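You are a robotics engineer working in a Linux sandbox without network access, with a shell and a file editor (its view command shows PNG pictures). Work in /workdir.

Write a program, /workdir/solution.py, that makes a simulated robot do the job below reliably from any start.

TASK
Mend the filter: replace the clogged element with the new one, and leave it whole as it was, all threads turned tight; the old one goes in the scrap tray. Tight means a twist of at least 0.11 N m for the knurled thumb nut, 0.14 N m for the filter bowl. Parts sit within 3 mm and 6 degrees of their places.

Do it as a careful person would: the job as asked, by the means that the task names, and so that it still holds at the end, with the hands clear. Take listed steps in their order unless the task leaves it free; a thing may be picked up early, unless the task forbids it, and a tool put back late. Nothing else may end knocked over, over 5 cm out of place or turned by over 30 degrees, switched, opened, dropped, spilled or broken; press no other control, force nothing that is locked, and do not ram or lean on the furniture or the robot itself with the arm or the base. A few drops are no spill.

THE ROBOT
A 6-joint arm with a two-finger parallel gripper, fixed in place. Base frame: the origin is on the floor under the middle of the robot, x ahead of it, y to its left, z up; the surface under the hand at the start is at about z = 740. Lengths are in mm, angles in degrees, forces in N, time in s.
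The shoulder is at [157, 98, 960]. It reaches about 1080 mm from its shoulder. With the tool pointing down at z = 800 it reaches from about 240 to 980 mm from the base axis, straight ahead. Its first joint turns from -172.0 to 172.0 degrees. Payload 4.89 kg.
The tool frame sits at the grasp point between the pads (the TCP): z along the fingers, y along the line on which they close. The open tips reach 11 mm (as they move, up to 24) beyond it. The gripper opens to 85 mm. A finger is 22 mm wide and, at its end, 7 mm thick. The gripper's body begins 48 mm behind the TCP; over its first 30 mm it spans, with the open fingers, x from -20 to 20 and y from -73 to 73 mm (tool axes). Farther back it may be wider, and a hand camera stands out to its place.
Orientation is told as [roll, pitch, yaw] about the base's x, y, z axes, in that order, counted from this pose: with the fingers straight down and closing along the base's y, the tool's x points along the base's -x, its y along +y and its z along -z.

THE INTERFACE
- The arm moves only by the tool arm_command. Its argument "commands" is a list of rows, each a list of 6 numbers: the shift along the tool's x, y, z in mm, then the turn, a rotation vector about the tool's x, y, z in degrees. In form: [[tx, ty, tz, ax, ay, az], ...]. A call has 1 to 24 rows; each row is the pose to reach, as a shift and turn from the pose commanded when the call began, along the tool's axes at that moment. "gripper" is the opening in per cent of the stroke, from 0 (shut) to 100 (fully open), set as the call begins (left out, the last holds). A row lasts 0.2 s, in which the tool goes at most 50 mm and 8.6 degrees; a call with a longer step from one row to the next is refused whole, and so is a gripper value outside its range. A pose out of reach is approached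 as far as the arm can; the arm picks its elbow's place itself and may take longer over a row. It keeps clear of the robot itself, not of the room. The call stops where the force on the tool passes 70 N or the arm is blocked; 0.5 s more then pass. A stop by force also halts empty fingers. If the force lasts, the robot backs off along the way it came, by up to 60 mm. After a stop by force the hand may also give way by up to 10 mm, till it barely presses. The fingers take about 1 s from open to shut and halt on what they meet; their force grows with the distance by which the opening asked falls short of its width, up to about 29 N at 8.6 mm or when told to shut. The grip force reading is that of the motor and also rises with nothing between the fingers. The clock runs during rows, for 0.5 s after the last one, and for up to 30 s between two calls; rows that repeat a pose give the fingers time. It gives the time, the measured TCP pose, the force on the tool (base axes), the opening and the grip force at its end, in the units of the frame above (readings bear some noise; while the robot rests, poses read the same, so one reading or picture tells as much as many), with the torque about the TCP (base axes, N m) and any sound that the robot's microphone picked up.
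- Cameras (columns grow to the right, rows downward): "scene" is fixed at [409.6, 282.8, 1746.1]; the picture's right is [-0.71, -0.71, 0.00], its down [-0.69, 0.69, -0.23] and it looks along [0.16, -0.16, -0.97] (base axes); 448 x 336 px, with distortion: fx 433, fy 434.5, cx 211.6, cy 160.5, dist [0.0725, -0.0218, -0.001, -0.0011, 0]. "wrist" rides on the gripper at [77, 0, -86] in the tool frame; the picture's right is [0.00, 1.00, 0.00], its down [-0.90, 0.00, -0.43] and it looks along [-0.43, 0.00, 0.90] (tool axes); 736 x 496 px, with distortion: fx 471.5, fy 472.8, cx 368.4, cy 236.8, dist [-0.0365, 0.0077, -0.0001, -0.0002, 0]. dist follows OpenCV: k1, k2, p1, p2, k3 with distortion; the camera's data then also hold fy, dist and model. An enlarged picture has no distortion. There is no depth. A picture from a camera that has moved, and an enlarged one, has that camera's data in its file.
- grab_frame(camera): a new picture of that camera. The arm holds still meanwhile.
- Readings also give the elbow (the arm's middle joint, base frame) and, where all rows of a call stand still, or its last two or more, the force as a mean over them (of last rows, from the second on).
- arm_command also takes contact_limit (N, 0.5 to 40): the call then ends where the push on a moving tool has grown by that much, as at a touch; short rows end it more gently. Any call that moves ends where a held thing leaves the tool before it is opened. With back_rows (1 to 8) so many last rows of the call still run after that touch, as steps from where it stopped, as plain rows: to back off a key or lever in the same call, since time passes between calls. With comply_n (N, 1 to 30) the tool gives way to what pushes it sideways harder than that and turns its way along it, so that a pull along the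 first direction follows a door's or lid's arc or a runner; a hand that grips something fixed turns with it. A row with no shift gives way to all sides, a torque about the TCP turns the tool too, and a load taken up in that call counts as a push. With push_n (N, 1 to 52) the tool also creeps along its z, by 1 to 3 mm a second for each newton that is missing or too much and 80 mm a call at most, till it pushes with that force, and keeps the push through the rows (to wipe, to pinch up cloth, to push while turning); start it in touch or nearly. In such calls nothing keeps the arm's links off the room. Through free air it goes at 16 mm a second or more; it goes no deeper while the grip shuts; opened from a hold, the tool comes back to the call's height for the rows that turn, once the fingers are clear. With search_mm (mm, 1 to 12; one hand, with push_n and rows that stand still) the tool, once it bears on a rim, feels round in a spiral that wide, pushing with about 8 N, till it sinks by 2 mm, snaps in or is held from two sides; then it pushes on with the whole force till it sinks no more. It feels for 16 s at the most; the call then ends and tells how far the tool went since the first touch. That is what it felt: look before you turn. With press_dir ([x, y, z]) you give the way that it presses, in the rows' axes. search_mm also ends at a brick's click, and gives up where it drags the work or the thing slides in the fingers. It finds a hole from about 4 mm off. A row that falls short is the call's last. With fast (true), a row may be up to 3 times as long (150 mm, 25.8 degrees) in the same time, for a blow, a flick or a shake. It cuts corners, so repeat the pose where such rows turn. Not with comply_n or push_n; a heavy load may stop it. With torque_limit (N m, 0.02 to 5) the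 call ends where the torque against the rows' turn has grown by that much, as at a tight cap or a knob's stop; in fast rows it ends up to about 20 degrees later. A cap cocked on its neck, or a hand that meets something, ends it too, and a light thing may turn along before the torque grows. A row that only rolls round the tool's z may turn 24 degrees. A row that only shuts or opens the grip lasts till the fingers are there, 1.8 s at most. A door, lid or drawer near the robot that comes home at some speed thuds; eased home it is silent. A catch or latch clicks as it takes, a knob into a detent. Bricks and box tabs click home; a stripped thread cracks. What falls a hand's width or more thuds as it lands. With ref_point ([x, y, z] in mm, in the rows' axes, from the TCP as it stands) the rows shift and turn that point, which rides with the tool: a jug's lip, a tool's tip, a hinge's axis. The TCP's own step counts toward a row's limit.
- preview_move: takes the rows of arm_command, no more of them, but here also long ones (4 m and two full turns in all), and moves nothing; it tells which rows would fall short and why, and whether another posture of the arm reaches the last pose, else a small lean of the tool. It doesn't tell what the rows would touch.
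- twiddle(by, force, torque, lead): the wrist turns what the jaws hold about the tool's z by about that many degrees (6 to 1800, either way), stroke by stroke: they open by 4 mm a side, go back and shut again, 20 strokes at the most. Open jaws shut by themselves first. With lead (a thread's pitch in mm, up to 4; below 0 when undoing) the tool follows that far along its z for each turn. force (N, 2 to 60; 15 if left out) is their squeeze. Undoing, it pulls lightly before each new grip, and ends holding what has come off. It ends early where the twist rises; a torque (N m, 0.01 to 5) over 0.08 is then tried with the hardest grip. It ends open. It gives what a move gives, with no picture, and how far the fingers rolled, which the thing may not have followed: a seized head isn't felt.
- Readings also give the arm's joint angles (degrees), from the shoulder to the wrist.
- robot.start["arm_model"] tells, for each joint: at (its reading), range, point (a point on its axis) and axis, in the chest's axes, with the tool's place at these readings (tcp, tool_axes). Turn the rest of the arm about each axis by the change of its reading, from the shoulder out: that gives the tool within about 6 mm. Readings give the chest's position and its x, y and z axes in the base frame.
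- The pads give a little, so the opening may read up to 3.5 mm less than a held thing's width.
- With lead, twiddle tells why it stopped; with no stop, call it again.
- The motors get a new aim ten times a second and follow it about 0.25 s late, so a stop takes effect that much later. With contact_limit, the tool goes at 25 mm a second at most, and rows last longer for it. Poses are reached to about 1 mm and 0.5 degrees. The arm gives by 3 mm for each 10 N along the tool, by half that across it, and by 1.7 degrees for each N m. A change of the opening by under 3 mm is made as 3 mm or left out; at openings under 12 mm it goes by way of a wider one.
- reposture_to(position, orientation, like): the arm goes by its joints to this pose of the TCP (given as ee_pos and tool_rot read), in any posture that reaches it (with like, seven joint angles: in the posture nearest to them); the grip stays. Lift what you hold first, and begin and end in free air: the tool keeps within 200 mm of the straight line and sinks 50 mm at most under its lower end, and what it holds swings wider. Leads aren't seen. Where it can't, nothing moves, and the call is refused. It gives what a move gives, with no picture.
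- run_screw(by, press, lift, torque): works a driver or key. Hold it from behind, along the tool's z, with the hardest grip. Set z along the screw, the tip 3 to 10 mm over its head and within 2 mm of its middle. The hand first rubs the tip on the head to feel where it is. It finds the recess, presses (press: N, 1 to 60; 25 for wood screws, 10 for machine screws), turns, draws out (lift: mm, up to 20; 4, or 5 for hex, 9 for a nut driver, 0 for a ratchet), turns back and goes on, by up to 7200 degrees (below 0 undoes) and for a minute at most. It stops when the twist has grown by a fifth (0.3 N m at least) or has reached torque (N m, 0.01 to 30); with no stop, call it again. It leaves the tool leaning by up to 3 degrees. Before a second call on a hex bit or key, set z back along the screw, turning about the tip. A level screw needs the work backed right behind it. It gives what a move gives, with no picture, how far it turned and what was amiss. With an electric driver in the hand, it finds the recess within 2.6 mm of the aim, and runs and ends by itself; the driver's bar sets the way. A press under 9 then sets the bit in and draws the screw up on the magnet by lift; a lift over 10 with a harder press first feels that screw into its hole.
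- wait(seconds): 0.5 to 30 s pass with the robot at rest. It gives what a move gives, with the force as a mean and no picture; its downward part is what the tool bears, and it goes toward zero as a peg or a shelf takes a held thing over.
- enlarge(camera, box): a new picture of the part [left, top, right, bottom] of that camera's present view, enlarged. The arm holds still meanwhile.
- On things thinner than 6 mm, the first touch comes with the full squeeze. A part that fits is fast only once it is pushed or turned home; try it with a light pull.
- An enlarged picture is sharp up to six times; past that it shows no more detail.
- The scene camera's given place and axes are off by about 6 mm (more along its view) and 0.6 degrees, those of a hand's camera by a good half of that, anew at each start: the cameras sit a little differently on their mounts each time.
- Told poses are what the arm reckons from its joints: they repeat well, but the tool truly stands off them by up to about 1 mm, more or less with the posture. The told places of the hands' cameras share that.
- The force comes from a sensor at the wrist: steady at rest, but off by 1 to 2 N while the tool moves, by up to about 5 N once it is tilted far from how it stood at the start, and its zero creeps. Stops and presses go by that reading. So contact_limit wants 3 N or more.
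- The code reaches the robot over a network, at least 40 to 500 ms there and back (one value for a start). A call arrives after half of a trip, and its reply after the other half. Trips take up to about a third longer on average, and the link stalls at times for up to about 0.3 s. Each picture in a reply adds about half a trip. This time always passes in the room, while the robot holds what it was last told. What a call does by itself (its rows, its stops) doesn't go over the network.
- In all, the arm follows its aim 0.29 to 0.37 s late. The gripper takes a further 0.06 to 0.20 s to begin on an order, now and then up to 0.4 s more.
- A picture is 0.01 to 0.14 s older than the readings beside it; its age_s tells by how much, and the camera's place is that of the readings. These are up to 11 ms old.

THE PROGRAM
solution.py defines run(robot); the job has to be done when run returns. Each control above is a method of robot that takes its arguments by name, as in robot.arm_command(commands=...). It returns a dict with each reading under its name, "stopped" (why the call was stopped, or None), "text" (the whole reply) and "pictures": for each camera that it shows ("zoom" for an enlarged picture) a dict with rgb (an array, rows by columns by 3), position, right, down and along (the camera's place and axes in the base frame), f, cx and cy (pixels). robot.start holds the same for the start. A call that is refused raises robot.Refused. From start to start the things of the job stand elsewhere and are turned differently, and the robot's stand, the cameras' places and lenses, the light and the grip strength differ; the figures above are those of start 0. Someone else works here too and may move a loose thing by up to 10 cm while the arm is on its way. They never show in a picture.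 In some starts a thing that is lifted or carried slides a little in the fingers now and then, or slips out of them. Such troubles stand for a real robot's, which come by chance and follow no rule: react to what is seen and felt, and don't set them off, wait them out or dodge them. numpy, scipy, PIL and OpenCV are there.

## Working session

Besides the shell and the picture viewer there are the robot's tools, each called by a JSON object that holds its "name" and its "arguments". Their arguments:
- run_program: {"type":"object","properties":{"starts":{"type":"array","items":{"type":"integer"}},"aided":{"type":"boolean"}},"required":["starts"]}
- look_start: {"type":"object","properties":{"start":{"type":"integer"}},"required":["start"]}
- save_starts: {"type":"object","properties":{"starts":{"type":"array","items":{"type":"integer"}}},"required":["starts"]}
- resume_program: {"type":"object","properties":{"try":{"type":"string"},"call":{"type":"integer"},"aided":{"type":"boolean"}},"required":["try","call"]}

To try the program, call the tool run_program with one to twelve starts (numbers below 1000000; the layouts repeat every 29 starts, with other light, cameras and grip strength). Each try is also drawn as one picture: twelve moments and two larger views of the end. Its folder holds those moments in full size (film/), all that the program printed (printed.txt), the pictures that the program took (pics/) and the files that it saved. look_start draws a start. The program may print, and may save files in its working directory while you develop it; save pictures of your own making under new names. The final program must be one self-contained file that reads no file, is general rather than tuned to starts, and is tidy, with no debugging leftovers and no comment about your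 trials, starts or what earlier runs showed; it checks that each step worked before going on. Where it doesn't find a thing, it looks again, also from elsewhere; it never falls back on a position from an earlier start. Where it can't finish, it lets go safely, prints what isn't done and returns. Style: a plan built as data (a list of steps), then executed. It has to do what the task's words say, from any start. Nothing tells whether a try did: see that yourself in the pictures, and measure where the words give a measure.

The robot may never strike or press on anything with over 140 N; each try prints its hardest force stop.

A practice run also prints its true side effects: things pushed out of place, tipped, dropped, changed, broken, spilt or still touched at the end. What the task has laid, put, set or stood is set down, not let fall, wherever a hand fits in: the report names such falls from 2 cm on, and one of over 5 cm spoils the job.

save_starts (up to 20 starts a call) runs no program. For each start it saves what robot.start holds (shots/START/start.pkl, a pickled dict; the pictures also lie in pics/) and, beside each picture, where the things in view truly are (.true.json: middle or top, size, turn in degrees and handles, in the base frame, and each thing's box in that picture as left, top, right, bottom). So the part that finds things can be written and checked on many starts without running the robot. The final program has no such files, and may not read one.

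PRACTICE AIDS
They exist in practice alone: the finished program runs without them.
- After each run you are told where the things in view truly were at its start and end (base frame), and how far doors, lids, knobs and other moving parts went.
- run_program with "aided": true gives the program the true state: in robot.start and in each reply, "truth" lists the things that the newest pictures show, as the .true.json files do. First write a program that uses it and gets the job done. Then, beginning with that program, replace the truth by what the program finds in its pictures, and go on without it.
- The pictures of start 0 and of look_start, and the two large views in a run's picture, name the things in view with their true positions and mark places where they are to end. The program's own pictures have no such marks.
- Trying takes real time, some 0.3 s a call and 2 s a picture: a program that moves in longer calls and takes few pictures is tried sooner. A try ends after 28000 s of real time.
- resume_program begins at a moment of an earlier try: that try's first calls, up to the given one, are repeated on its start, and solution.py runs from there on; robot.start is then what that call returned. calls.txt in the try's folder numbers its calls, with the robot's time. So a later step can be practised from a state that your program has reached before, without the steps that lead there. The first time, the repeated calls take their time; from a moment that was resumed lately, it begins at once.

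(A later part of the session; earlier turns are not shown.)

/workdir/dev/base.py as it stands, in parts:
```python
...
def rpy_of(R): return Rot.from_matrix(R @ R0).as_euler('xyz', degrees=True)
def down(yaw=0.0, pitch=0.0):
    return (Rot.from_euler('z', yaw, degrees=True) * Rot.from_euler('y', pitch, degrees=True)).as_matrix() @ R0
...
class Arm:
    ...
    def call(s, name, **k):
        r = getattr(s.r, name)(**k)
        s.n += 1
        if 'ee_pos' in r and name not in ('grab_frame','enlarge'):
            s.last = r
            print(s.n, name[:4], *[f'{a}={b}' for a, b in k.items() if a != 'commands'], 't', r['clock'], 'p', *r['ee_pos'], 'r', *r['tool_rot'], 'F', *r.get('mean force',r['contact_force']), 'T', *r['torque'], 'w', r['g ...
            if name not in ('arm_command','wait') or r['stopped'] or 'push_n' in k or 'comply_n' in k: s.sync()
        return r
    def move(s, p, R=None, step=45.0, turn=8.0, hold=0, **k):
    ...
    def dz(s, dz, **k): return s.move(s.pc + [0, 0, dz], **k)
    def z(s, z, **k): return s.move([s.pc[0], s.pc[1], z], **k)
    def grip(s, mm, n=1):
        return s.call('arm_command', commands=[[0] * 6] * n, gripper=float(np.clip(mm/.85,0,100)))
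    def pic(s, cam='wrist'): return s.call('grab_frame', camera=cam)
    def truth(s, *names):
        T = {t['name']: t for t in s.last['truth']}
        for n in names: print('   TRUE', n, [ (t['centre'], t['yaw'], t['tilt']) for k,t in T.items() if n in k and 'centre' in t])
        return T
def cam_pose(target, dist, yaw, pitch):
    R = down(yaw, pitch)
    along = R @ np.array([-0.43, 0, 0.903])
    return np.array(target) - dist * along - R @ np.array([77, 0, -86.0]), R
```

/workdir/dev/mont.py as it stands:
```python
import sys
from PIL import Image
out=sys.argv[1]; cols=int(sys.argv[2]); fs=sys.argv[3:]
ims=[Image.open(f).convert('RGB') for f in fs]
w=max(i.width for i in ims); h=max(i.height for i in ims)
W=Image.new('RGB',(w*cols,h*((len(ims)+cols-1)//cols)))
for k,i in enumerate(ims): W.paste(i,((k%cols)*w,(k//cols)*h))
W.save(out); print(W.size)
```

```bash
cd /workdir && D=$(ls -d runs/* | tail -1); grep -E "wait|contact_limit=4" $D/printed.txt | cut -c1-200; cd $D/pics; python3 /workdir/dev/mont.py /workdir/pics/m.png 2 $(ls *.png | grep -v 000_)
```

```text
4 arm_ contact_limit=4 t 9.9 p 560.7 240.5 751.2 r 0.0 -0.1 0.0 F 0.0 0.2 0.7 T -0.03 -0.01 -0.01 w 85.2 g 0.6 j6 11.7 stopped in row 17: the force on the tool changed by as much as was asked; the com
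5 wait seconds=0.5 t 11.0 p 560.7 240.5 751.2 r 0.0 -0.1 0.0 F 0.22 0.22 0.64 T -0.06 0.0 -0.01 w 85.2 g 0.3 j6 11.7
9 arm_ contact_limit=4 t 17.6 p 560.0 239.8 756.6 r 0.0 -0.1 0.0 F 0.1 0.2 0.9 T -0.02 0.03 0.0 w 70.4 g 0.4 j6 11.6 stopped in row 13: the force on the tool changed by as much as was asked; the comma
10 wait seconds=0.5 t 18.7 p 560.0 239.8 756.6 r 0.0 -0.1 0.0 F 0.2 0.14 0.79 T -0.01 0.02 0.01 w 70.4 g 0.4 j6 11.6
14 arm_ contact_limit=4 t 24.9 p 559.4 239.9 760.1 r 0.0 0.0 0.0 F 0.1 -0.6 0.5 T 0.1 -0.01 0.0 w 56.4 g 0.0 j6 11.7 stopped in row 10: the force on the tool changed by as much as was asked; the comma
15 wait seconds=0.5 t 26.0 p 559.4 239.9 760.1 r 0.0 -0.1 0.0 F 0.06 -0.51 0.42 T 0.06 0.0 0.0 w 56.4 g 0.0 j6 11.7
19 arm_ contact_limit=4 t 31.9 p 559.8 240.2 762.0 r 0.0 -0.1 0.0 F 0.1 0.1 0.4 T 0.0 0.0 0.0 w 46.4 g 0.1 j6 11.7 stopped in row 9: the force on the tool changed by as much as was asked; the commande
20 wait seconds=0.5 t 33.0 p 559.8 240.2 762.0 r 0.0 -0.1 0.0 F -0.03 -0.1 0.31 T 0.04 -0.01 0.01 w 46.4 g 0.1 j6 11.7
24 arm_ contact_limit=4 t 38.5 p 560.5 239.9 763.3 r 0.0 -0.1 0.0 F 0.4 -0.1 0.9 T 0.0 0.02 0.01 w 36.4 g 0.1 j6 11.7 stopped in row 8: the force on the tool changed by as much as was asked; the comma
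25 wait seconds=0.5 t 39.7 p 560.4 239.9 763.3 r 0.0 -0.1 0.0 F 0.16 -0.29 0.66 T 0.05 0.01 0.01 w 36.4 g 0.0 j6 11.7
29 arm_ contact_limit=4 t 45.4 p 560.3 240.0 764.1 r 0.3 0.3 0.0 F 0.1 -0.5 1.0 T 0.03 0.02 0.0 w 28.4 g 0.3 j6 11.5 stopped in row 8: the force on the tool changed by as much as was asked; the comman
30 wait seconds=0.5 t 46.5 p 560.3 240.0 764.1 r 0.3 0.3 0.0 F 0.26 -0.39 0.75 T 0.01 0.05 0.0 w 28.4 g 0.3 j6 11.5
34 arm_ contact_limit=4 t 52.0 p 560.1 239.9 764.5 r -0.3 0.3 0.0 F 0.4 -0.3 0.6 T 0.04 0.02 0.0 w 22.4 g 0.1 j6 11.8 stopped in row 9: the force on the tool changed by as much as was asked; the comma
35 wait seconds=0.5 t 53.2 p 560.1 239.9 764.5 r -0.3 0.3 0.0 F 0.58 -0.14 0.5 T 0.04 0.03 -0.01 w 22.4 g 0.1 j6 11.8
39 arm_ contact_limit=4 t 58.9 p 559.7 239.9 764.1 r 0.0 -0.1 0.0 F 0.2 -0.3 0.9 T 0.04 0.04 0.0 w 0.0 g 20.6 j6 11.7 stopped in row 8: the force on the tool changed by as much as was asked; the comma
40 wait seconds=0.5 t 60.0 p 559.7 239.9 764.1 r 0.0 -0.1 0.0 F 0.34 -0.4 0.76 T 0.05 0.05 0.01 w 0.0 g 20.9 j6 11.7
50 arm_ contact_limit=4 t 82.5 p 629.5 495.5 818.9 r 0.0 -0.2 0.0 F 0.3 0.0 1.0 T -0.02 0.0 0.01 w 56.4 g 28.8 j6 30.9 stopped in row 9: the force on the tool changed by as much as was asked; the comm
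(1472, 992)
```

View /workdir/pics/m.png

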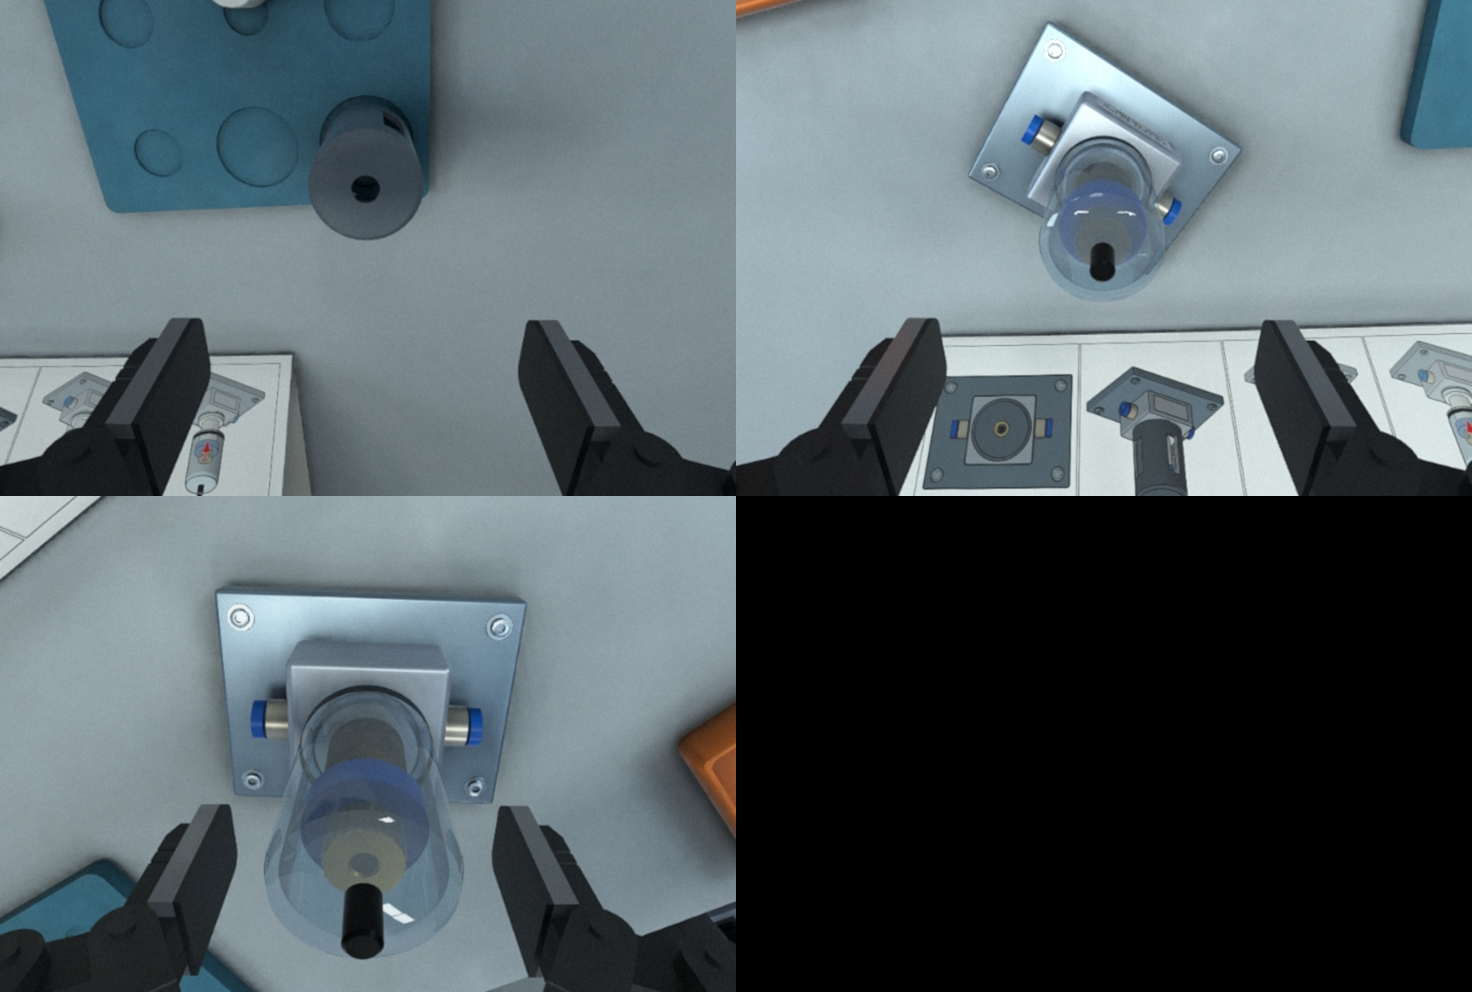

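```bash
cd /workdir && sed -i "s/\*\[l for l in r\['text'\].split('\\\\n') if l.split(':')\[0\] not in SKIP\]/*[l.split('; the commanded')[0].replace('the force on the tool changed by as much as was asked','touch') for l in r['text'].split('\\\\n') if l.split(':')[0] not in SKIP]/; s/gripper=float(np.clip(mm\/.85,0,100))/gripper=round(float(np.clip(mm\/.85,0,100)),1)/" dev/base.py && cat > dev/e1.py <<'E'
def run(robot):
    a = Arm(robot)
    H = np.array([686, 140, 0.])
    a.move(H + [0, 0, 858], down(0))
    for i in range(3):
        r = a.call('twiddle', by=-1800, force=30, lead=-1.5)
        a.truth('filter bowl')
        if r['gripper_width'] < 52: break
    print(r['text'])
    a.move(H + [0, 0, 870], step=1)
    a.truth('filter bowl')
    a.move(H + [0, 0, 960], contact_limit=6)
    a.truth('filter bowl')
    a.move(H + [0, 0, 960], down(0))
    a.pic()
    a.move([620, 300, 960])
    a.z(830)
    a.z(790, contact_limit=4, step=2)
    a.grip(85)
    a.truth('filter bowl')
    a.z(900)
    a.pic()
    a.z(950)
    a.move(H + [0, 0, 950])
    a.z(900)
    a.pic()
    a.grip(40)
    a.z(871, contact_limit=4)
    a.grip(0)
    for i in range(4):
        r = a.call('twiddle', by=-1800, force=30, lead=-1.0)
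        a.truth('nut')
        if r['gripper_width'] < 24: break
    a.pic()
E
cat dev/base.py dev/e1.py > solution.py
```

```text
(no output)
```

{"name": "resume_program", "arguments": {"try": "runs/007_start0", "call": 59, "aided": true}}

```text
start 0: the program ran to its end; ended at 412 s after 24 calls; force stops 0; side effects: filter nut is still touched; picture: runs/008_start0/film.png
truly, at the start (base frame, mm): filter head middle [686.0, 140.0, 796.0], turned -121.0 degrees; new element middle [534.0, 428.0, 773.0], turned -107.0 degrees; filter bowl middle [686.0, 140.0, 833.0], turned -121.0 degrees; bowl guard middle [686.0, 140.0, 828.0], turned -121.0 degrees; scrap tray top [549.0, -48.0, 744.0], turned -78.0 degrees; scrap tray middle [549.0, -48.0, 752.0], turned -78.0 degrees
truly, at the end (base frame, mm): filter head middle [686.0, 140.0, 796.0], turned -121.0 degrees; new element middle [534.0, 428.0, 773.0], turned -107.0 degrees; baffle disc middle [686.0, 140.0, 840.0], turned -121.0 degrees; knurled thumb nut middle [686.0, 140.0, 862.0], turned 29.0 degrees; filter bowl middle [621.0, 281.0, 792.0], turned -152.0 degrees; bowl guard middle [628.0, 495.0, 795.0], turned -121.0 degrees; clogged element middle [686.0, 140.0, 815.0], turned -121.0 degrees; scrap tray top [549.0, -48.0, 744.0], turned -78.0 degrees; air filter leaflet middle [909.0, 228.0, 873.0], turned -88.0 degrees; scrap tray middle [549.0, -48.0, 752.0], turned -78.0 degrees; filter service board middle [590.0, 423.0, 747.0], turned -87.0 degrees
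81.6 p 685.9 139.8 960.0 r -0.1 0.2 149.9 F 0.5 -0.2 -1.8 T 0.02 0.08 -0.02 w 48.8 g 28.6 j6 -149.4
   TRUE filter bowl [([686.0, 140.0, 939.0], -1.0, 0)]
5 arm_ t 186.2 p 685.9 139.7 959.7 r 0.1 -0.2 0.1 F 0.0 0.3 -0.8 T -0.04 0.0 -0.01 w 48.8 g 28.6 j6 0.4
7 arm_ t 188.0 p 619.9 300.3 960.0 r 0.0 -0.2 0.1 F -0.1 -0.4 -0.7 T 0.05 -0.03 0.0 w 48.8 g 28.3 j6 15.9
8 arm_ t 189.4 p 620.3 299.9 830.4 r 0.0 0.0 0.1 F -0.1 0.2 -0.4 T -0.02 -0.02 0.0 w 48.8 g 28.2 j6 15.9
9 arm_ contact_limit=4 t 191.5 p 620.4 299.8 822.0 r 0.0 0.0 0.1 F 0.3 0.2 0.3 T 0.01 0.07 0.0 w 48.8 g 29.1 j6 15.9 stopped in row 7: touch
10 arm_ gripper=100.0 t 193.1 p 620.4 299.8 822.0 r 0.0 0.0 0.1 F 0.19 0.05 0.0 T -0.03 0.03 0.0 w 84.8 g 0.1 j6 15.9
   TRUE filter bowl [([621.0, 288.0, 795.0], -151.0, 14)]
11 arm_ t 194.3 p 620.0 299.6 900.1 r 0.0 0.0 0.1 F 0.0 0.1 -0.8 T -0.03 0.02 -0.01 w 84.8 g 0.0 j6 15.9
13 arm_ t 195.7 p 620.4 299.6 950.4 r 0.0 0.0 0.1 F 0.3 -0.2 -0.9 T 0.03 0.04 -0.01 w 84.8 g 0.0 j6 15.9
14 arm_ t 197.3 p 685.6 139.8 950.1 r 0.2 0.1 0.1 F -0.1 0.2 -0.6 T -0.06 -0.01 0.0 w 84.8 g 0.1 j6 0.4
15 arm_ t 198.5 p 685.5 140.0 900.2 r 0.0 0.1 0.1 F 0.3 0.1 0.1 T -0.01 0.04 0.0 w 84.8 g 0.0 j6 0.4
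17 arm_ gripper=47.1 t 200.5 p 685.4 140.0 900.2 r 0.0 0.0 0.1 F 0.1 0.16 0.04 T 0.0 -0.01 0.0 w 39.6 g 0.1 j6 0.4
18 arm_ contact_limit=4 t 202.5 p 685.3 140.1 871.3 r 0.0 0.0 0.1 F 0.0 0.0 0.3 T -0.01 0.0 0.0 w 39.6 g 0.0 j6 0.4
19 arm_ gripper=0.0 t 204.1 p 685.3 139.6 871.4 r -0.1 0.0 0.1 F 0.1 -1.17 0.22 T -0.11 0.02 0.01 w 22.0 g 28.5 j6 0.4
20 twid by=-1800 force=30 lead=-1.0 t 266.4 p 686.1 139.2 873.8 r -0.5 0.4 150.4 F 0.05 -0.29 -0.56 T 0.06 0.01 -0.01 w 32.8 g 0.0 j6 -150.0 fingers rolled: -691.0 strokes: 6
   TRUE nut [([686.0, 140.0, 853.0], -150.0, 0)]
21 twid by=-1800 force=30 lead=-1.0 t 330.1 p 685.3 140.1 876.6 r -0.1 0.3 150.6 F 0.19 -0.34 -0.93 T 0.03 0.02 -0.01 w 32.8 g 0.0 j6 -150.0 fingers rolled: -720.0 strokes: 5
   TRUE nut [([686.0, 140.0, 855.0], -151.0, 0)]
22 twid by=-1800 force=30 lead=-1.0 t 393.6 p 686.0 139.4 880.2 r -0.7 -0.2 150.5 F 0.42 -0.52 -0.28 T 0.08 0.06 -0.01 w 32.8 g 0.1 j6 -150.3 fingers rolled: -720.0 strokes: 5
   TRUE nut [([686.0, 140.0, 857.0], -151.0, 0)]
23 twid by=-1800 force=30 lead=-1.0 t 412.0 p 685.8 139.6 885.8 r -0.7 -0.2 150.5 F 0.1 -0.5 -1.1 T 0.06 0.01 -0.02 w 22.0 g 28.9 j6 -150.2 fingers rolled: -180.0 strokes: 2 stopped: it has come off its thread and is still held
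   TRUE nut [([686.0, 140.0, 862.0], 29.0, 1)]
```

```bash
cd /workdir && D=$(ls -d runs/* | tail -1); echo $D; head -22 $D/printed.txt | cut -c1-250; cd $D/pics; python3 /workdir/dev/mont.py /workdir/pics/m.png 2 $(ls *wrist.png | tail -4)
```

```text
runs/008_start0
1 arm_ t 165.5 p 686.4 139.8 858.1 r -0.2 0.1 0.0 F 0.3 0.0 -0.1 T 0.0 0.04 0.01 w 72.8 g 0.0 j6 0.6
2 twid by=-1800 force=30 lead=-1.5 t 174.9 p 686.2 139.8 863.6 r -0.1 0.2 149.9 F 0.3 0.2 -0.9 T -0.02 0.05 -0.02 w 48.8 g 28.5 j6 -149.4 fingers rolled: -150.0 strokes: 2 stopped: it has come off its thread and is still held
   TRUE filter bowl [([686.0, 140.0, 842.0], -1.0, 0)]
clock: 174.9
ee_pos: [686.2, 139.8, 863.6]
tool_rot: [-0.1, 0.2, 149.9]
contact_force: [0.3, 0.2, -0.9]
torque: [-0.02, 0.05, -0.02]
gripper_width: 48.8
grip_force: 28.5
joint angles: [0.6, 29.1, 0.0, 96.2, 125.5, 90.1, -149.4]
elbow: [265.9, 9.1, 1331.0]
chest position: [0.0, -0.1, 959.9]
chest axes: [[1.0, 0.0, 0.0], [0.0, 1.0, 0.0], [0.0, 0.0, 1.0]]
fingers rolled: -150.0
strokes: 2
stopped: it has come off its thread and is still held
3 arm_ t 177.1 p 686.2 139.7 870.0 r -0.1 0.2 149.9 F 0.1 0.0 -1.9 T -0.02 0.02 -0.01 w 48.8 g 28.4 j6 -149.4
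   TRUE filter bowl [([686.0, 140.0, 849.0], -1.0, 0)]
4 arm_ contact_limit=6 t 181.6 p 685.9 139.8 960.0 r -0.1 0.2 149.9 F 0.5 -0.2 -1.8 T 0.02 0.08 -0.02 w 48.8 g 28.6 j6 -149.4
   TRUE filter bowl [([686.0, 140.0, 939.0], -1.0, 0)]
5 arm_ t 186.2 p 685.9 139.7 959.7 r 0.1 -0.2 0.1 F 0.0 0.3 -0.8 T -0.04 0.0 -0.01 w 48.8 g 28.6 j6 0.4
(1472, 992)
```

View /workdir/pics/m.png

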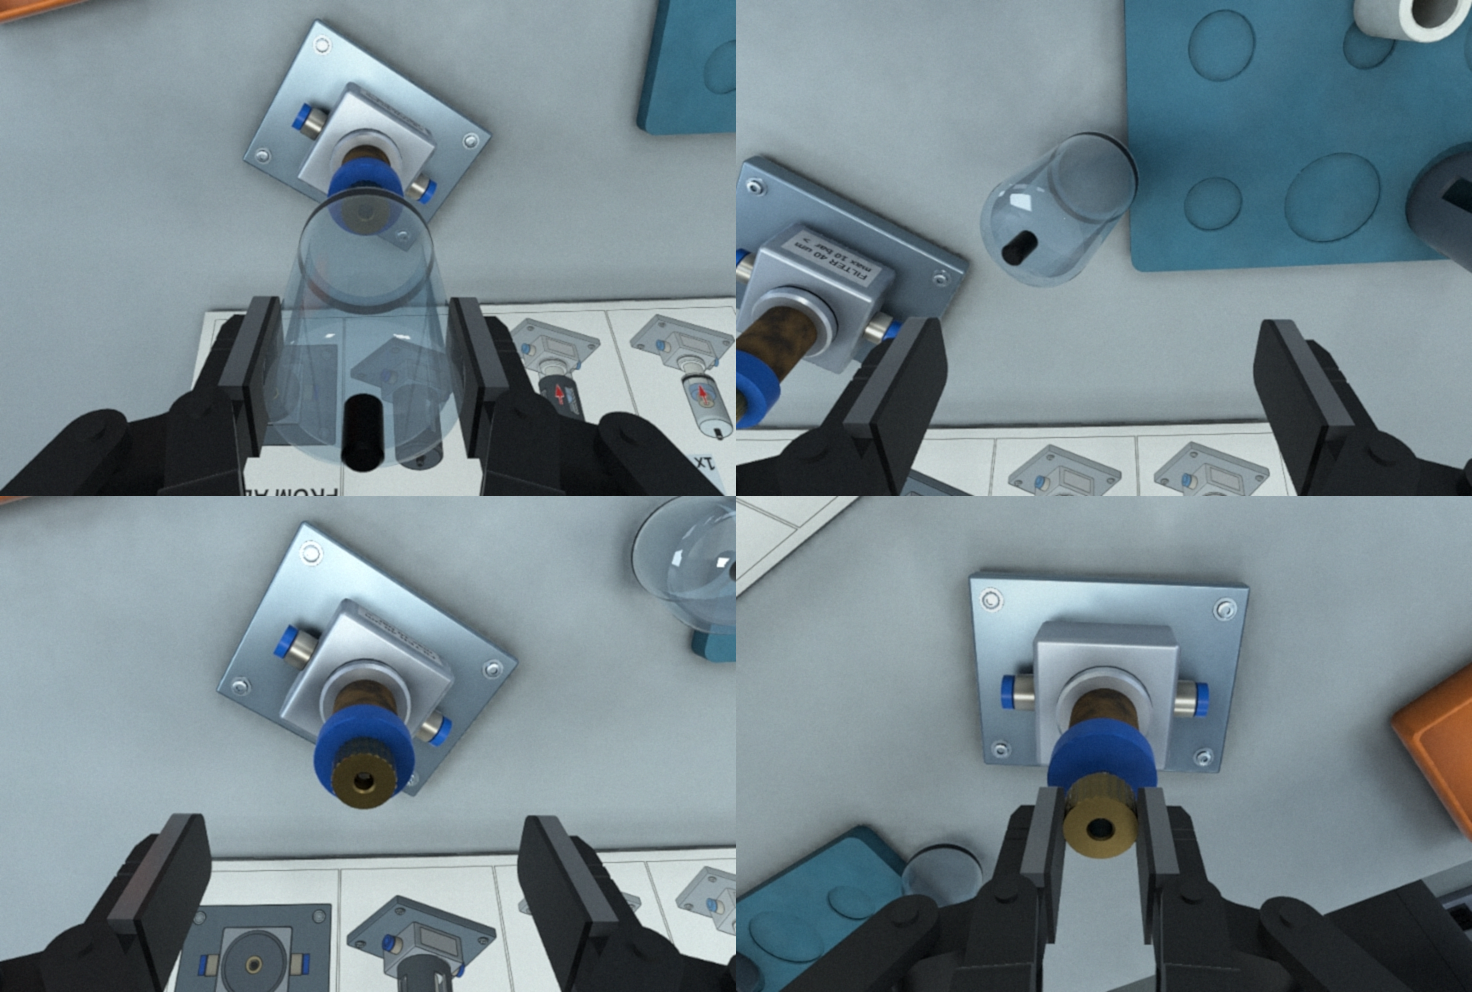

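```bash
cd /workdir && cat > dev/cam.py <<'E'
import json, numpy as np, cv2
from PIL import Image
def load(path):
    d=json.load(open(path.replace('.png','.json'))); d['rgb']=np.array(Image.open(path).convert('RGB')); return d
def project(c,P):
    P=np.asarray(P,float); M=np.array([c['right'],c['down'],c['along']])
    q=(P-np.array(c['position']))@M.T
    x,y=q[...,0]/q[...,2],q[...,1]/q[...,2]
    k1,k2,p1,p2,k3=c.get('dist',[0]*5)
    r=x*x+y*y; s=1+k1*r+k2*r*r+k3*r**3
    return np.stack([c['f']*(x*s+2*p1*x*y+p2*(r+2*x*x))+c['cx'], c.get('fy',c['f'])*(y*s+p1*(r+2*y*y)+2*p2*x*y)+c['cy']],-1)
def rect(c,centre,yaw,z,w,h,s):
    a=np.radians(yaw); ex=np.array([np.cos(a),np.sin(a),0]); ey=np.array([-np.sin(a),np.cos(a),0])
    u,v=np.meshgrid((np.arange(int(w*s))+.5)/s-w/2, h/2-(np.arange(int(h*s))+.5)/s)
    P=np.array([centre[0],centre[1],z])+u[...,None]*ex+v[...,None]*ey
    m=project(c,P).astype(np.float32)
    return cv2.remap(c['rgb'],m[...,0],m[...,1],cv2.INTER_CUBIC)
def grid(im,s,step=10):
    im=im.copy(); h,w=im.shape[:2]
    for k in range(-20,21):
        x=int(w/2+k*step*s); y=int(h/2-k*step*s)
        for j in range(-20,21):
            cv2.circle(im,(x,int(h/2-j*step*s)),1,(255,0,0) if k%5==0 and j%5==0 else (255,255,0),-1)
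    return im
E
cd dev && python3 - <<'E'
from cam import *
c=load('../runs/005_start0/pics/016_wrist.png')
a=grid(rect(c,(590,423),-87,754,240,180,4),4)
import glob
c=load(sorted(glob.glob('../runs/008_start0/pics/*wrist.png'))[-2])
b=grid(rect(c,(686,140),-121,750,180,180,4),4)
Image.fromarray(np.hstack([a,b])).save('../pics/m.png')
E
```

```text
(no output)
```

View /workdir/pics/m.png

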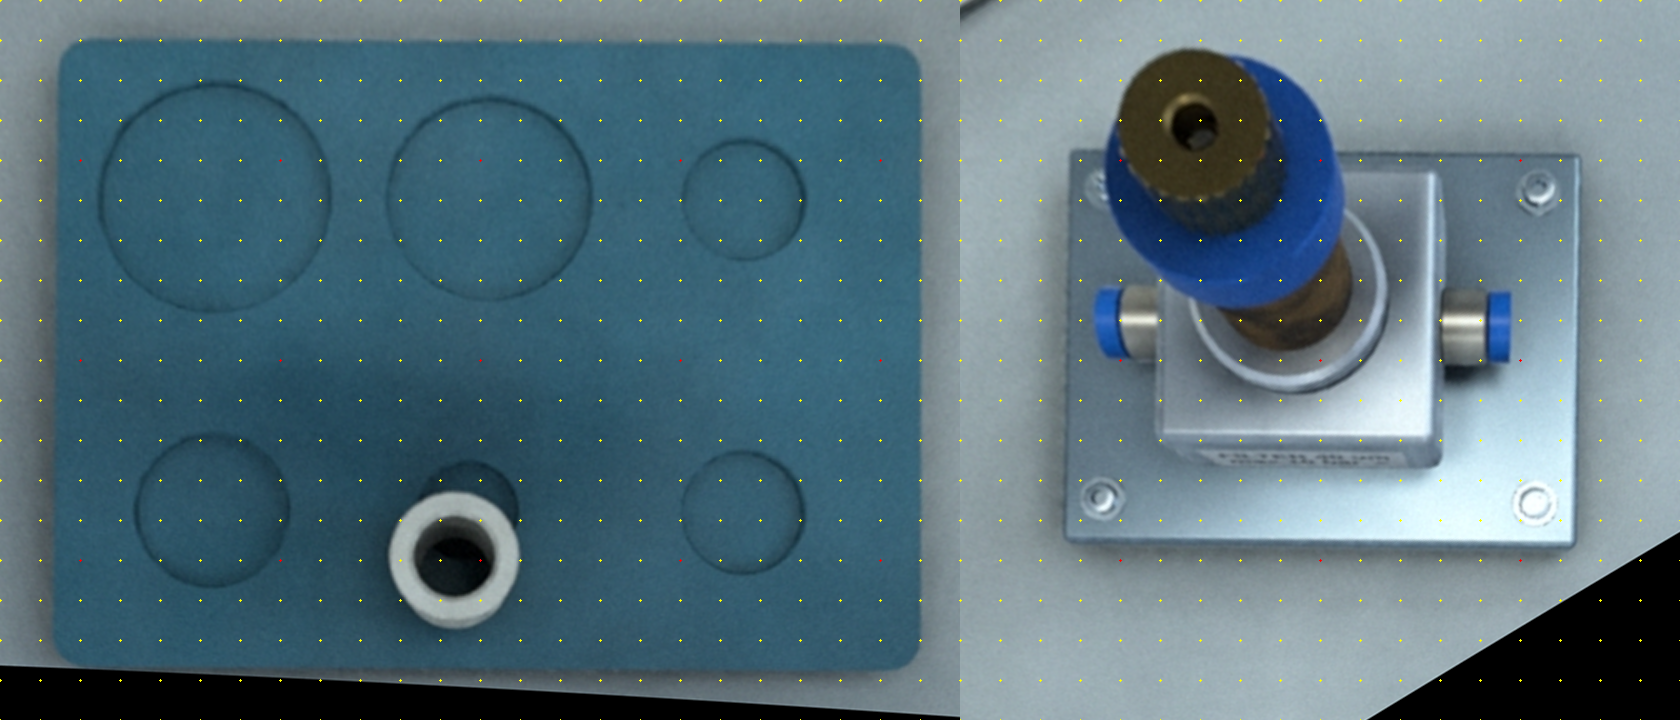

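```bash
cd /workdir && cat > dev/lib1.py <<'E'
def yaw_of(a): return rpy_of(a.Rc)[2]
def roll(a, deg, lead=0.0, step=20.0, hold=0, **k):
    """deg>0: anticlockwise from above (undo)"""
    n = int(np.ceil(abs(deg) / step))
    rows = [[0, 0, -lead * deg / 360 * (i + 1) / n, 0, 0, -deg * (i + 1) / n] for i in range(n)]
    rows += [rows[-1]] * hold
    a.pc = a.pc + a.Rc @ np.array(rows[-1][:3]); a.Rc = a.Rc @ Rot.from_rotvec(rows[-1][3:], degrees=True).as_matrix()
    return a.call('arm_command', commands=rows, **k)
def j6(a): return a.last['joint angles'][-1]
def roll_to(a, j, **k):
    d = j6(a) - j
    if abs(d) > 1: return roll(a, d, **k)
def pocket(B, yaw, x, y):
    c, s = np.cos(np.radians(yaw)), np.sin(np.radians(yaw))
    return np.array([B[0] + c * x - s * y, B[1] + s * x + c * y, 0.])
def F(a): return np.array(a.last.get('mean force', a.last['contact_force']))
def unscrew(a, d, lead, name):
    for i in range(12):
        roll_to(a, 150, step=24)
        a.grip(0)
        if i == 0:
            for k in range(12): roll(a, 2.5, lead)
        roll_to(a, -150, lead=lead)
        f0 = F(a)[2]
        a.dz(1.5, hold=2)
        a.truth(name)
        if F(a)[2] > -2.5: return
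        a.dz(-1.5)
        a.grip(d + 10)
E
cat > dev/e1.py <<'E'
def run(robot):
    a = Arm(robot)
    H = np.array([686, 140, 0.]); B = (590, 423); by = -87
    a.move(H + [0, 0, 930], down(0))
    a.z(850, contact_limit=10)
    a.grip(0, 3)
    for k in range(8): a.dz(0.7, hold=2)
    a.z(900); a.z(960)
    a.move(pocket(B, by, -70, 40) + [0, 0, 960], down(90))
    a.z(825); a.z(800, contact_limit=4, step=2); a.grip(75); a.truth('guard'); a.z(930)
    a.move(H + [0, 0, 930], down(0)); a.z(852)
    unscrew(a, 49, 1.5, 'filter bowl')
    a.z(900); a.z(960)
    a.move(H + [0, 0, 960], down(0))
    a.move(pocket(B, by, 0, 40) + [0, 0, 960], down(90))
    a.z(830); a.z(800, contact_limit=4, step=2); a.grip(68); a.truth('filter bowl'); a.z(930)
    a.move(H + [0, 0, 930], down(0), gripper=40); a.z(871.5)
    unscrew(a, 22, 1.0, 'nut')
    a.z(920)
    a.move(H + [0, 0, 920], down(0))
    a.move(pocket(B, by, 65, -40) + [0, 0, 920], down(0))
    a.z(790); a.z(770, contact_limit=4, step=2); a.grip(36); a.truth('nut'); a.z(920)
    a.move(H + [0, 0, 920], down(0), gripper=60); a.pic(); a.z(858); a.grip(0, 3)
    a.z(864, step=1); a.z(920); a.pic()
    a.move(pocket(B, by, -70, -40) + [0, 0, 920], down(90))
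    a.z(790); a.z(765, contact_limit=4, step=2); a.grip(46); a.truth('baffle'); a.z(920)
    a.move(H + [0, 0, 920], down(0), gripper=55); a.pic(); a.z(840); a.grip(0, 3)
    for k in range(8): a.dz(0.7, hold=2)
    a.z(930)
    a.move([549, -48, 930]); a.z(800); a.z(770, contact_limit=4, step=2); a.grip(45); a.truth('clogged'); a.z(920)
    a.move(H + [0, 0, 900], down(0), gripper=100); a.pic()
    p, R = cam_pose(H + [0, 0, 815], 210, -31, -45)
    a.move(p + [0, 0, 60], R); a.move(p, R); a.call('enlarge', camera='wrist', box=[218, 110, 518, 360])
    a.dz(100)
    a.move([534, 428, 920], down(0), gripper=55)
E
cat dev/base.py dev/lib1.py dev/e1.py > solution.py
```

```text
(no output)
```

{"name": "run_program", "arguments": {"starts": [0], "aided": true}}

```text
start 0: the program ran to its end; ended at 187 s after 112 calls; force stops 0; side effects: none; picture: runs/009_start0/film.png
truly, at the start (base frame, mm): filter head middle [686.0, 140.0, 796.0], turned -121.0 degrees; new element middle [534.0, 428.0, 773.0], turned -107.0 degrees; filter bowl middle [686.0, 140.0, 833.0], turned -121.0 degrees; bowl guard middle [686.0, 140.0, 828.0], turned -121.0 degrees; scrap tray top [549.0, -48.0, 744.0], turned -78.0 degrees; scrap tray middle [549.0, -48.0, 752.0], turned -78.0 degrees
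truly, at the end (base frame, mm): filter head middle [645.0, 477.0, 809.0], turned 179.0 degrees; new element middle [534.0, 428.0, 773.0], turned -107.0 degrees; baffle disc middle [647.0, 477.0, 852.0], turned 179.0 degrees; knurled thumb nut middle [647.0, 477.0, 864.0], turned 179.0 degrees; filter bowl middle [647.0, 477.0, 849.0], turned 60.0 degrees; bowl guard middle [626.0, 591.0, 768.0], turned 4.0 degrees; clogged element middle [646.0, 477.0, 828.0], turned 179.0 degrees; scrap tray top [549.0, -48.0, 744.0], turned -78.0 degrees; filter service board middle [590.0, 422.0, 747.0], turned -87.0 degrees; air filter leaflet middle [909.0, 228.0, 873.0], turned -88.0 degrees
 -0.1 -0.7 T 0.02 0.03 -0.02 w 46.4 g 0.0 j6 -56.3
88 arm_ gripper=55 t 150.6 p 684.8 139.7 920.7 r -0.1 0.0 -0.1 F 0.1 0.1 -0.1 T -0.03 0.04 -0.01 w 46.4 g 0.1 j6 0.7
90 arm_ t 152.0 p 684.9 139.2 840.9 r -0.2 0.0 0.0 F 0.1 -0.1 0.0 T 0.03 0.03 0.01 w 46.4 g 0.0 j6 0.6
91 arm_ gripper=0.0 t 154.0 p 684.7 139.1 840.7 r -0.2 -0.1 0.0 F 0.09 0.01 0.11 T 0.01 0.0 0.0 w 0.0 g 23.1 j6 0.6
92 arm_ t 155.4 p 684.5 139.3 841.8 r -0.2 -0.1 0.0 F 0.19 0.03 0.15 T 0.03 0.04 0.02 w 0.0 g 23.2 j6 0.6
93 arm_ t 156.8 p 684.5 139.3 841.8 r -0.2 -0.1 0.0 F 0.22 0.04 0.17 T 0.02 0.03 0.02 w 0.0 g 23.4 j6 0.6
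94 arm_ t 158.2 p 684.8 139.3 842.8 r -0.2 -0.1 0.0 F 0.3 -0.08 0.08 T 0.02 0.04 0.0 w 0.0 g 23.1 j6 0.6
95 arm_ t 159.6 p 684.7 139.4 843.8 r -0.2 -0.1 0.0 F 0.38 -0.13 -0.17 T 0.02 0.05 -0.01 w 0.0 g 23.5 j6 0.6
96 arm_ t 161.0 p 684.7 139.4 843.7 r -0.2 -0.1 0.0 F 0.44 -0.15 -0.24 T 0.05 0.05 0.0 w 0.0 g 23.3 j6 0.6
97 arm_ t 162.4 p 684.7 139.1 844.9 r -0.2 -0.1 0.0 F 0.26 -0.1 -0.3 T 0.04 0.03 0.0 w 0.0 g 23.1 j6 0.6
98 arm_ t 163.8 p 684.7 139.3 846.0 r -0.2 -0.1 0.0 F 0.23 -0.17 -0.35 T 0.04 0.05 -0.01 w 0.0 g 23.1 j6 0.6
99 arm_ t 165.2 p 684.7 139.3 845.9 r -0.2 -0.1 0.0 F 0.21 -0.22 -0.34 T 0.04 0.0 -0.01 w 0.0 g 23.5 j6 0.6
100 arm_ t 166.5 p 684.2 139.9 931.4 r -0.2 -0.2 0.0 F 0.0 0.0 -0.7 T 0.01 -0.01 -0.02 w 0.0 g 24.0 j6 0.6
101 arm_ t 168.5 p 547.0 -48.1 930.8 r -0.1 -0.2 0.0 F 0.4 0.3 -0.4 T -0.04 0.09 0.01 w 0.0 g 23.2 j6 -21.5
102 arm_ t 169.9 p 547.4 -48.2 800.8 r 0.0 -0.1 0.0 F 0.3 0.4 0.0 T -0.05 0.03 0.0 w 0.0 g 23.7 j6 -21.5
103 arm_ contact_limit=4 t 173.7 p 547.5 -47.7 771.0 r 0.0 -0.2 0.0 F 0.5 0.2 0.3 T -0.02 0.06 0.01 w 0.0 g 23.1 j6 -21.5
104 arm_ gripper=52.9 t 175.5 p 547.4 -47.9 770.2 r 0.0 -0.2 0.0 F 0.53 0.2 0.27 T -0.01 0.08 0.0 w 45.2 g 0.0 j6 -21.5
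   TRUE clogged []
105 arm_ t 177.1 p 547.2 -47.8 920.7 r -0.1 -0.3 0.0 F 0.0 -0.2 -0.7 T 0.04 0.0 -0.03 w 45.2 g 0.2 j6 -21.5
106 arm_ gripper=100 t 179.1 p 684.6 140.3 900.8 r -0.2 -0.1 0.0 F -0.5 -0.5 -0.5 T 0.06 -0.08 -0.01 w 85.2 g 0.2 j6 0.6
108 arm_ t 181.5 p 613.5 182.8 939.7 r 0.2 -45.3 -31.1 F -1.7 -1.0 -0.1 T 0.11 -0.24 0.13 w 85.2 g 0.1 j6 38.8
109 arm_ t 182.7 p 613.0 182.3 879.7 r 0.0 -45.3 -31.0 F -1.5 -1.0 0.6 T 0.15 -0.16 0.15 w 85.2 g 0.0 j6 38.8
111 arm_ t 184.3 p 613.7 182.4 978.9 r 0.0 -45.2 -31.0 F -1.5 -1.0 -0.3 T 0.1 -0.24 0.12 w 85.2 g 0.1 j6 38.7
112 arm_ gripper=55 t 186.6 p 533.1 428.1 919.9 r -0.2 -0.2 -0.1 F 0.3 0.0 -0.6 T 0.01 0.05 0.0 w 47.2 g 0.1 j6 30.3
```

```bash
cd /workdir; D=$(ls -d runs/* | tail -1); echo $D; python3 - <<E
import re
for l in open('$D/printed.txt'):
    l=l.rstrip()
    m=re.match(r'(\d+) \S+ (.*?)t \S+ p (\S+ \S+ \S+) r \S+ \S+ (\S+) F (\S+ \S+ \S+) T \S+ \S+ (\S+) w (\S+) g \S+ j6 \S+(.*)',l)
    if m:
        if int(m[1])<112: print(m[1],m[3],m[4],'F',m[5],'T',m[6],'w',m[7],m[8])
    else: print(l)
E
cd $D/pics; python3 /workdir/dev/mont.py /workdir/pics/m.png 2 $(ls *.png | grep -v 000_ | tail -4)
```

```text
runs/009_start0
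1 686.1 140.5 930.3 0.0 F 0.3 -0.1 0.2 T -0.01 w 85.2 
2 686.2 140.1 850.9 0.0 F 0.3 0.0 0.6 T 0.0 w 85.2 
3 686.2 139.6 851.2 0.0 F -0.09 -0.34 2.0 T 0.0 w 56.4 
4 686.2 139.6 851.3 0.0 F 0.21 -0.04 1.02 T -0.01 w 56.4 
5 686.2 139.6 851.3 0.0 F 0.34 0.01 -1.67 T -0.01 w 56.4 
6 686.2 139.6 851.3 0.0 F -0.09 -0.06 -2.22 T -0.02 w 56.4 
7 686.2 139.6 851.3 0.0 F 0.09 -0.09 -4.93 T -0.01 w 56.4 
8 686.0 139.6 854.0 0.0 F 0.14 -0.06 -0.83 T 0.0 w 56.4  heard: pop
9 686.0 139.6 854.0 0.0 F 0.26 0.01 -0.76 T 0.0 w 56.4 
10 685.9 139.5 855.0 0.0 F 0.22 -0.24 -0.87 T -0.01 w 56.4 
11 685.9 139.6 855.7 0.0 F 0.28 -0.2 -1.05 T -0.01 w 56.4 
12 686.2 140.4 900.7 0.0 F 0.5 -0.2 -0.7 T -0.02 w 56.4 
13 686.0 140.2 959.9 0.0 F 0.1 -0.3 -1.0 T -0.01 w 56.4 
14 626.1 495.3 960.6 89.8 F 0.1 -1.0 -0.6 T -0.01 w 56.4 
15 626.3 494.8 825.6 89.9 F 0.1 -0.2 -0.5 T 0.01 w 56.4 
16 626.1 494.8 817.4 89.9 F 0.2 -0.4 0.8 T 0.01 w 56.4  stopped in row 7: touch
17 626.1 494.8 817.3 89.8 F 0.2 -0.28 0.74 T 0.0 w 75.2 
   TRUE guard [([626.0, 495.0, 794.0], -31.0, 0)]
18 626.6 495.5 929.7 89.8 F 0.5 -0.2 -0.2 T -0.02 w 75.6 
19 686.9 140.3 929.6 0.1 F 0.3 0.3 0.4 T -0.01 w 75.2 
20 687.1 140.1 851.7 0.2 F 0.0 -0.2 0.6 T 0.01 w 75.2 
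21 686.8 140.5 851.0 -149.7 F 0.2 0.3 0.4 T 0.02 w 75.2 
22 686.9 140.3 851.1 -149.7 F 0.37 0.02 0.65 T 0.01 w 48.8 
23 686.9 140.3 851.1 -147.6 F 0.1 0.3 0.1 T -0.25 w 48.8 
24 686.9 140.4 851.1 -145.1 F 0.0 0.3 0.2 T -0.25 w 48.8 
25 686.9 140.4 851.1 -142.8 F 0.2 -0.2 0.2 T -0.25 w 48.8 
26 686.9 140.5 851.1 -140.0 F 0.0 0.1 -0.1 T -0.22 w 48.8 
27 686.8 140.5 851.1 -137.6 F 0.2 0.3 0.1 T -0.21 w 48.8 
28 686.8 140.6 851.1 -135.1 F 0.3 0.4 0.4 T -0.18 w 48.8 
29 686.8 140.6 851.1 -132.5 F 0.3 0.3 0.2 T -0.16 w 48.8 
30 686.8 140.6 851.1 -129.9 F 0.6 -0.2 0.0 T -0.12 w 48.8 
31 686.7 140.7 851.1 -127.2 F 0.2 0.5 0.4 T -0.1 w 48.8 
32 686.7 140.7 851.2 -124.6 F 0.5 -0.1 0.2 T -0.08 w 48.8 
33 686.6 140.8 851.2 -122.1 F 0.3 -0.3 0.2 T -0.04 w 48.8 
34 686.6 140.8 851.2 -119.5 F 0.0 -0.3 0.3 T -0.03 w 48.8 
35 687.3 139.0 852.8 150.4 F -0.1 -3.2 -0.6 T -0.04 w 48.8 
36 687.4 139.0 852.8 150.5 F -0.42 -3.95 -2.52 T -0.04 w 48.8 
   TRUE filter bowl [([686.0, 140.0, 834.0], 179.0, 0)]
37 687.4 139.0 852.8 150.5 F -1.0 -4.1 -0.5 T -0.04 w 48.8 
38 687.3 138.9 852.8 150.7 F 0.07 -0.26 -0.27 T -0.02 w 58.8 
39 687.3 140.3 852.7 -149.9 F 0.2 -0.1 -0.2 T -0.01 w 58.8 
40 687.4 140.2 852.9 -149.9 F 0.23 -0.04 -0.15 T 0.0 w 48.8 
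41 687.1 139.0 854.5 150.6 F -1.3 -3.6 1.7 T -0.04 w 48.8 
42 687.1 139.0 854.5 150.8 F -0.54 -3.93 -2.25 T -0.04 w 48.8 
   TRUE filter bowl [([686.0, 140.0, 836.0], 120.0, 0)]
43 686.8 140.2 898.7 150.6 F 0.2 -0.3 -15.9 T -0.02 w 48.8 
44 687.3 140.3 958.7 150.6 F 0.5 0.0 -15.8 T -0.02 w 48.8 
45 687.4 140.4 958.8 0.5 F 0.4 -0.1 -15.8 T 0.0 w 48.8 
46 630.6 425.5 958.7 90.0 F -0.2 -0.4 -15.7 T -0.01 w 48.8 
47 634.0 426.8 848.7 90.0 F -0.1 -0.6 22.5 T 0.04 w 48.8 
48 634.0 427.0 849.0 90.0 F 0.0 1.5 -9.1 T -0.02 w 48.8  stopped in row 3: touch
49 634.8 428.1 852.4 90.0 F -0.31 2.23 -1.43 T -0.02 w 68.0 
   TRUE filter bowl [([634.0, 435.0, 860.0], 58.0, 31)]
50 633.6 426.4 926.9 90.0 F -0.3 -0.5 -0.3 T -0.02 w 68.0 
51 685.9 140.0 923.7 -0.1 F -0.1 0.1 -0.1 T -0.01 w 34.0 
52 686.5 139.9 865.2 0.0 F 0.0 -0.3 0.3 T 0.0 w 34.0 
53 686.5 139.8 865.0 -149.9 F 0.2 -0.5 0.2 T -0.01 w 34.0 
54 686.5 139.8 864.9 -149.9 F 0.15 -0.46 0.18 T 0.0 w 0.0 
55 686.5 139.8 865.0 -147.2 F -0.3 -0.3 0.1 T 0.01 w 0.0 
56 686.5 139.9 864.9 -144.8 F -0.1 -0.3 -0.1 T 0.0 w 0.0 
57 686.5 139.9 865.0 -142.1 F -0.2 -0.1 -0.3 T -0.01 w 0.0 
58 686.5 139.9 864.9 -139.9 F -0.5 -0.3 0.2 T 0.01 w 0.0 
59 686.5 139.9 864.9 -137.3 F -0.2 -0.3 -0.3 T 0.0 w 0.0 
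60 686.6 139.9 864.9 -134.7 F -0.1 -0.2 0.1 T 0.0 w 0.0 
61 686.6 140.0 864.9 -132.0 F -0.5 -0.3 0.1 T 0.0 w 0.0 
62 686.6 140.0 864.9 -130.0 F -0.2 -0.4 0.5 T -0.02 w 0.0 
63 686.6 140.0 864.9 -127.4 F 0.0 0.0 0.0 T -0.02 w 0.0 
64 686.6 140.0 864.8 -124.9 F 0.0 0.6 0.0 T -0.01 w 0.0 
65 686.6 140.0 864.8 -122.2 F 0.0 -0.1 0.0 T -0.01 w 0.0 
66 686.6 140.1 864.8 -119.6 F 0.0 -0.3 0.0 T -0.02 w 0.0 
67 686.2 140.2 866.2 150.1 F 0.6 -0.1 -0.3 T -0.01 w 0.0 
68 686.2 140.4 867.7 150.0 F 0.42 -0.04 -0.44 T -0.02 w 0.0 
   TRUE nut []
69 685.8 139.5 913.9 150.0 F 0.2 -0.1 -0.3 T -0.01 w 0.0 
70 685.6 139.7 913.9 -0.1 F 0.4 -0.4 -0.2 T -0.01 w 0.0 
71 553.3 355.8 915.8 -0.2 F 0.7 -0.3 -0.3 T 0.01 w 0.0 
72 553.5 356.9 785.8 -0.2 F 0.1 -0.4 0.2 T 0.0 w 0.0 
73 553.9 356.9 776.2 -0.2 F -0.1 -0.2 0.8 T 0.01 w 0.0  stopped in row 8: touch
74 553.8 357.2 777.2 -0.2 F 0.12 0.13 1.88 T -0.01 w 36.0 
   TRUE nut []
75 554.0 356.6 920.4 -0.2 F 0.1 0.1 -0.5 T -0.02 w 36.0 
76 686.8 139.7 919.1 -0.1 F -0.1 -0.1 -0.5 T -0.01 w 50.8 
78 686.7 140.3 857.3 0.4 F 0.0 0.0 0.1 T 0.0 w 50.8 
79 686.7 140.2 857.3 0.3 F -0.02 0.03 0.32 T 0.0 w 0.0 
80 686.7 140.2 863.2 0.3 F 0.2 0.1 -0.1 T 0.0 w 0.0 
81 686.6 140.4 918.7 0.3 F 0.2 -0.4 -0.2 T -0.02 w 0.0 
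83 546.1 490.7 920.2 90.4 F -0.1 0.0 -0.2 T -0.03 w 0.0 
84 545.2 490.7 790.1 90.3 F 0.0 0.3 0.1 T 0.0 w 0.0 
85 545.9 491.0 776.3 90.3 F 0.7 0.0 1.2 T 0.0 w 0.0  stopped in row 10: touch
86 545.1 490.9 775.9 90.3 F -1.62 -0.37 0.99 T 0.01 w 46.0 
   TRUE baffle []
87 545.2 490.7 919.7 90.3 F 0.1 -0.1 -0.7 T -0.02 w 46.4 
88 684.8 139.7 920.7 -0.1 F 0.1 0.1 -0.1 T -0.01 w 46.4 
90 684.9 139.2 840.9 0.0 F 0.1 -0.1 0.0 T 0.01 w 46.4 
91 684.7 139.1 840.7 0.0 F 0.09 0.01 0.11 T 0.0 w 0.0 
92 684.5 139.3 841.8 0.0 F 0.19 0.03 0.15 T 0.02 w 0.0 
93 684.5 139.3 841.8 0.0 F 0.22 0.04 0.17 T 0.02 w 0.0 
94 684.8 139.3 842.8 0.0 F 0.3 -0.08 0.08 T 0.0 w 0.0 
95 684.7 139.4 843.8 0.0 F 0.38 -0.13 -0.17 T -0.01 w 0.0 
96 684.7 139.4 843.7 0.0 F 0.44 -0.15 -0.24 T 0.0 w 0.0 
97 684.7 139.1 844.9 0.0 F 0.26 -0.1 -0.3 T 0.0 w 0.0 
98 684.7 139.3 846.0 0.0 F 0.23 -0.17 -0.35 T -0.01 w 0.0 
99 684.7 139.3 845.9 0.0 F 0.21 -0.22 -0.34 T -0.01 w 0.0 
100 684.2 139.9 931.4 0.0 F 0.0 0.0 -0.7 T -0.02 w 0.0 
101 547.0 -48.1 930.8 0.0 F 0.4 0.3 -0.4 T 0.01 w 0.0 
102 547.4 -48.2 800.8 0.0 F 0.3 0.4 0.0 T 0.0 w 0.0 
103 547.5 -47.7 771.0 0.0 F 0.5 0.2 0.3 T 0.01 w 0.0 
104 547.4 -47.9 770.2 0.0 F 0.53 0.2 0.27 T 0.0 w 45.2 
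   TRUE clogged []
105 547.2 -47.8 920.7 0.0 F 0.0 -0.2 -0.7 T -0.03 w 45.2 
106 684.6 140.3 900.8 0.0 F -0.5 -0.5 -0.5 T -0.01 w 85.2 
108 613.5 182.8 939.7 -31.1 F -1.7 -1.0 -0.1 T 0.13 w 85.2 
109 613.0 182.3 879.7 -31.0 F -1.5 -1.0 0.6 T 0.15 w 85.2 
111 613.7 182.4 978.9 -31.0 F -1.5 -1.0 -0.3 T 0.12 w 85.2 
(1472, 998)
```

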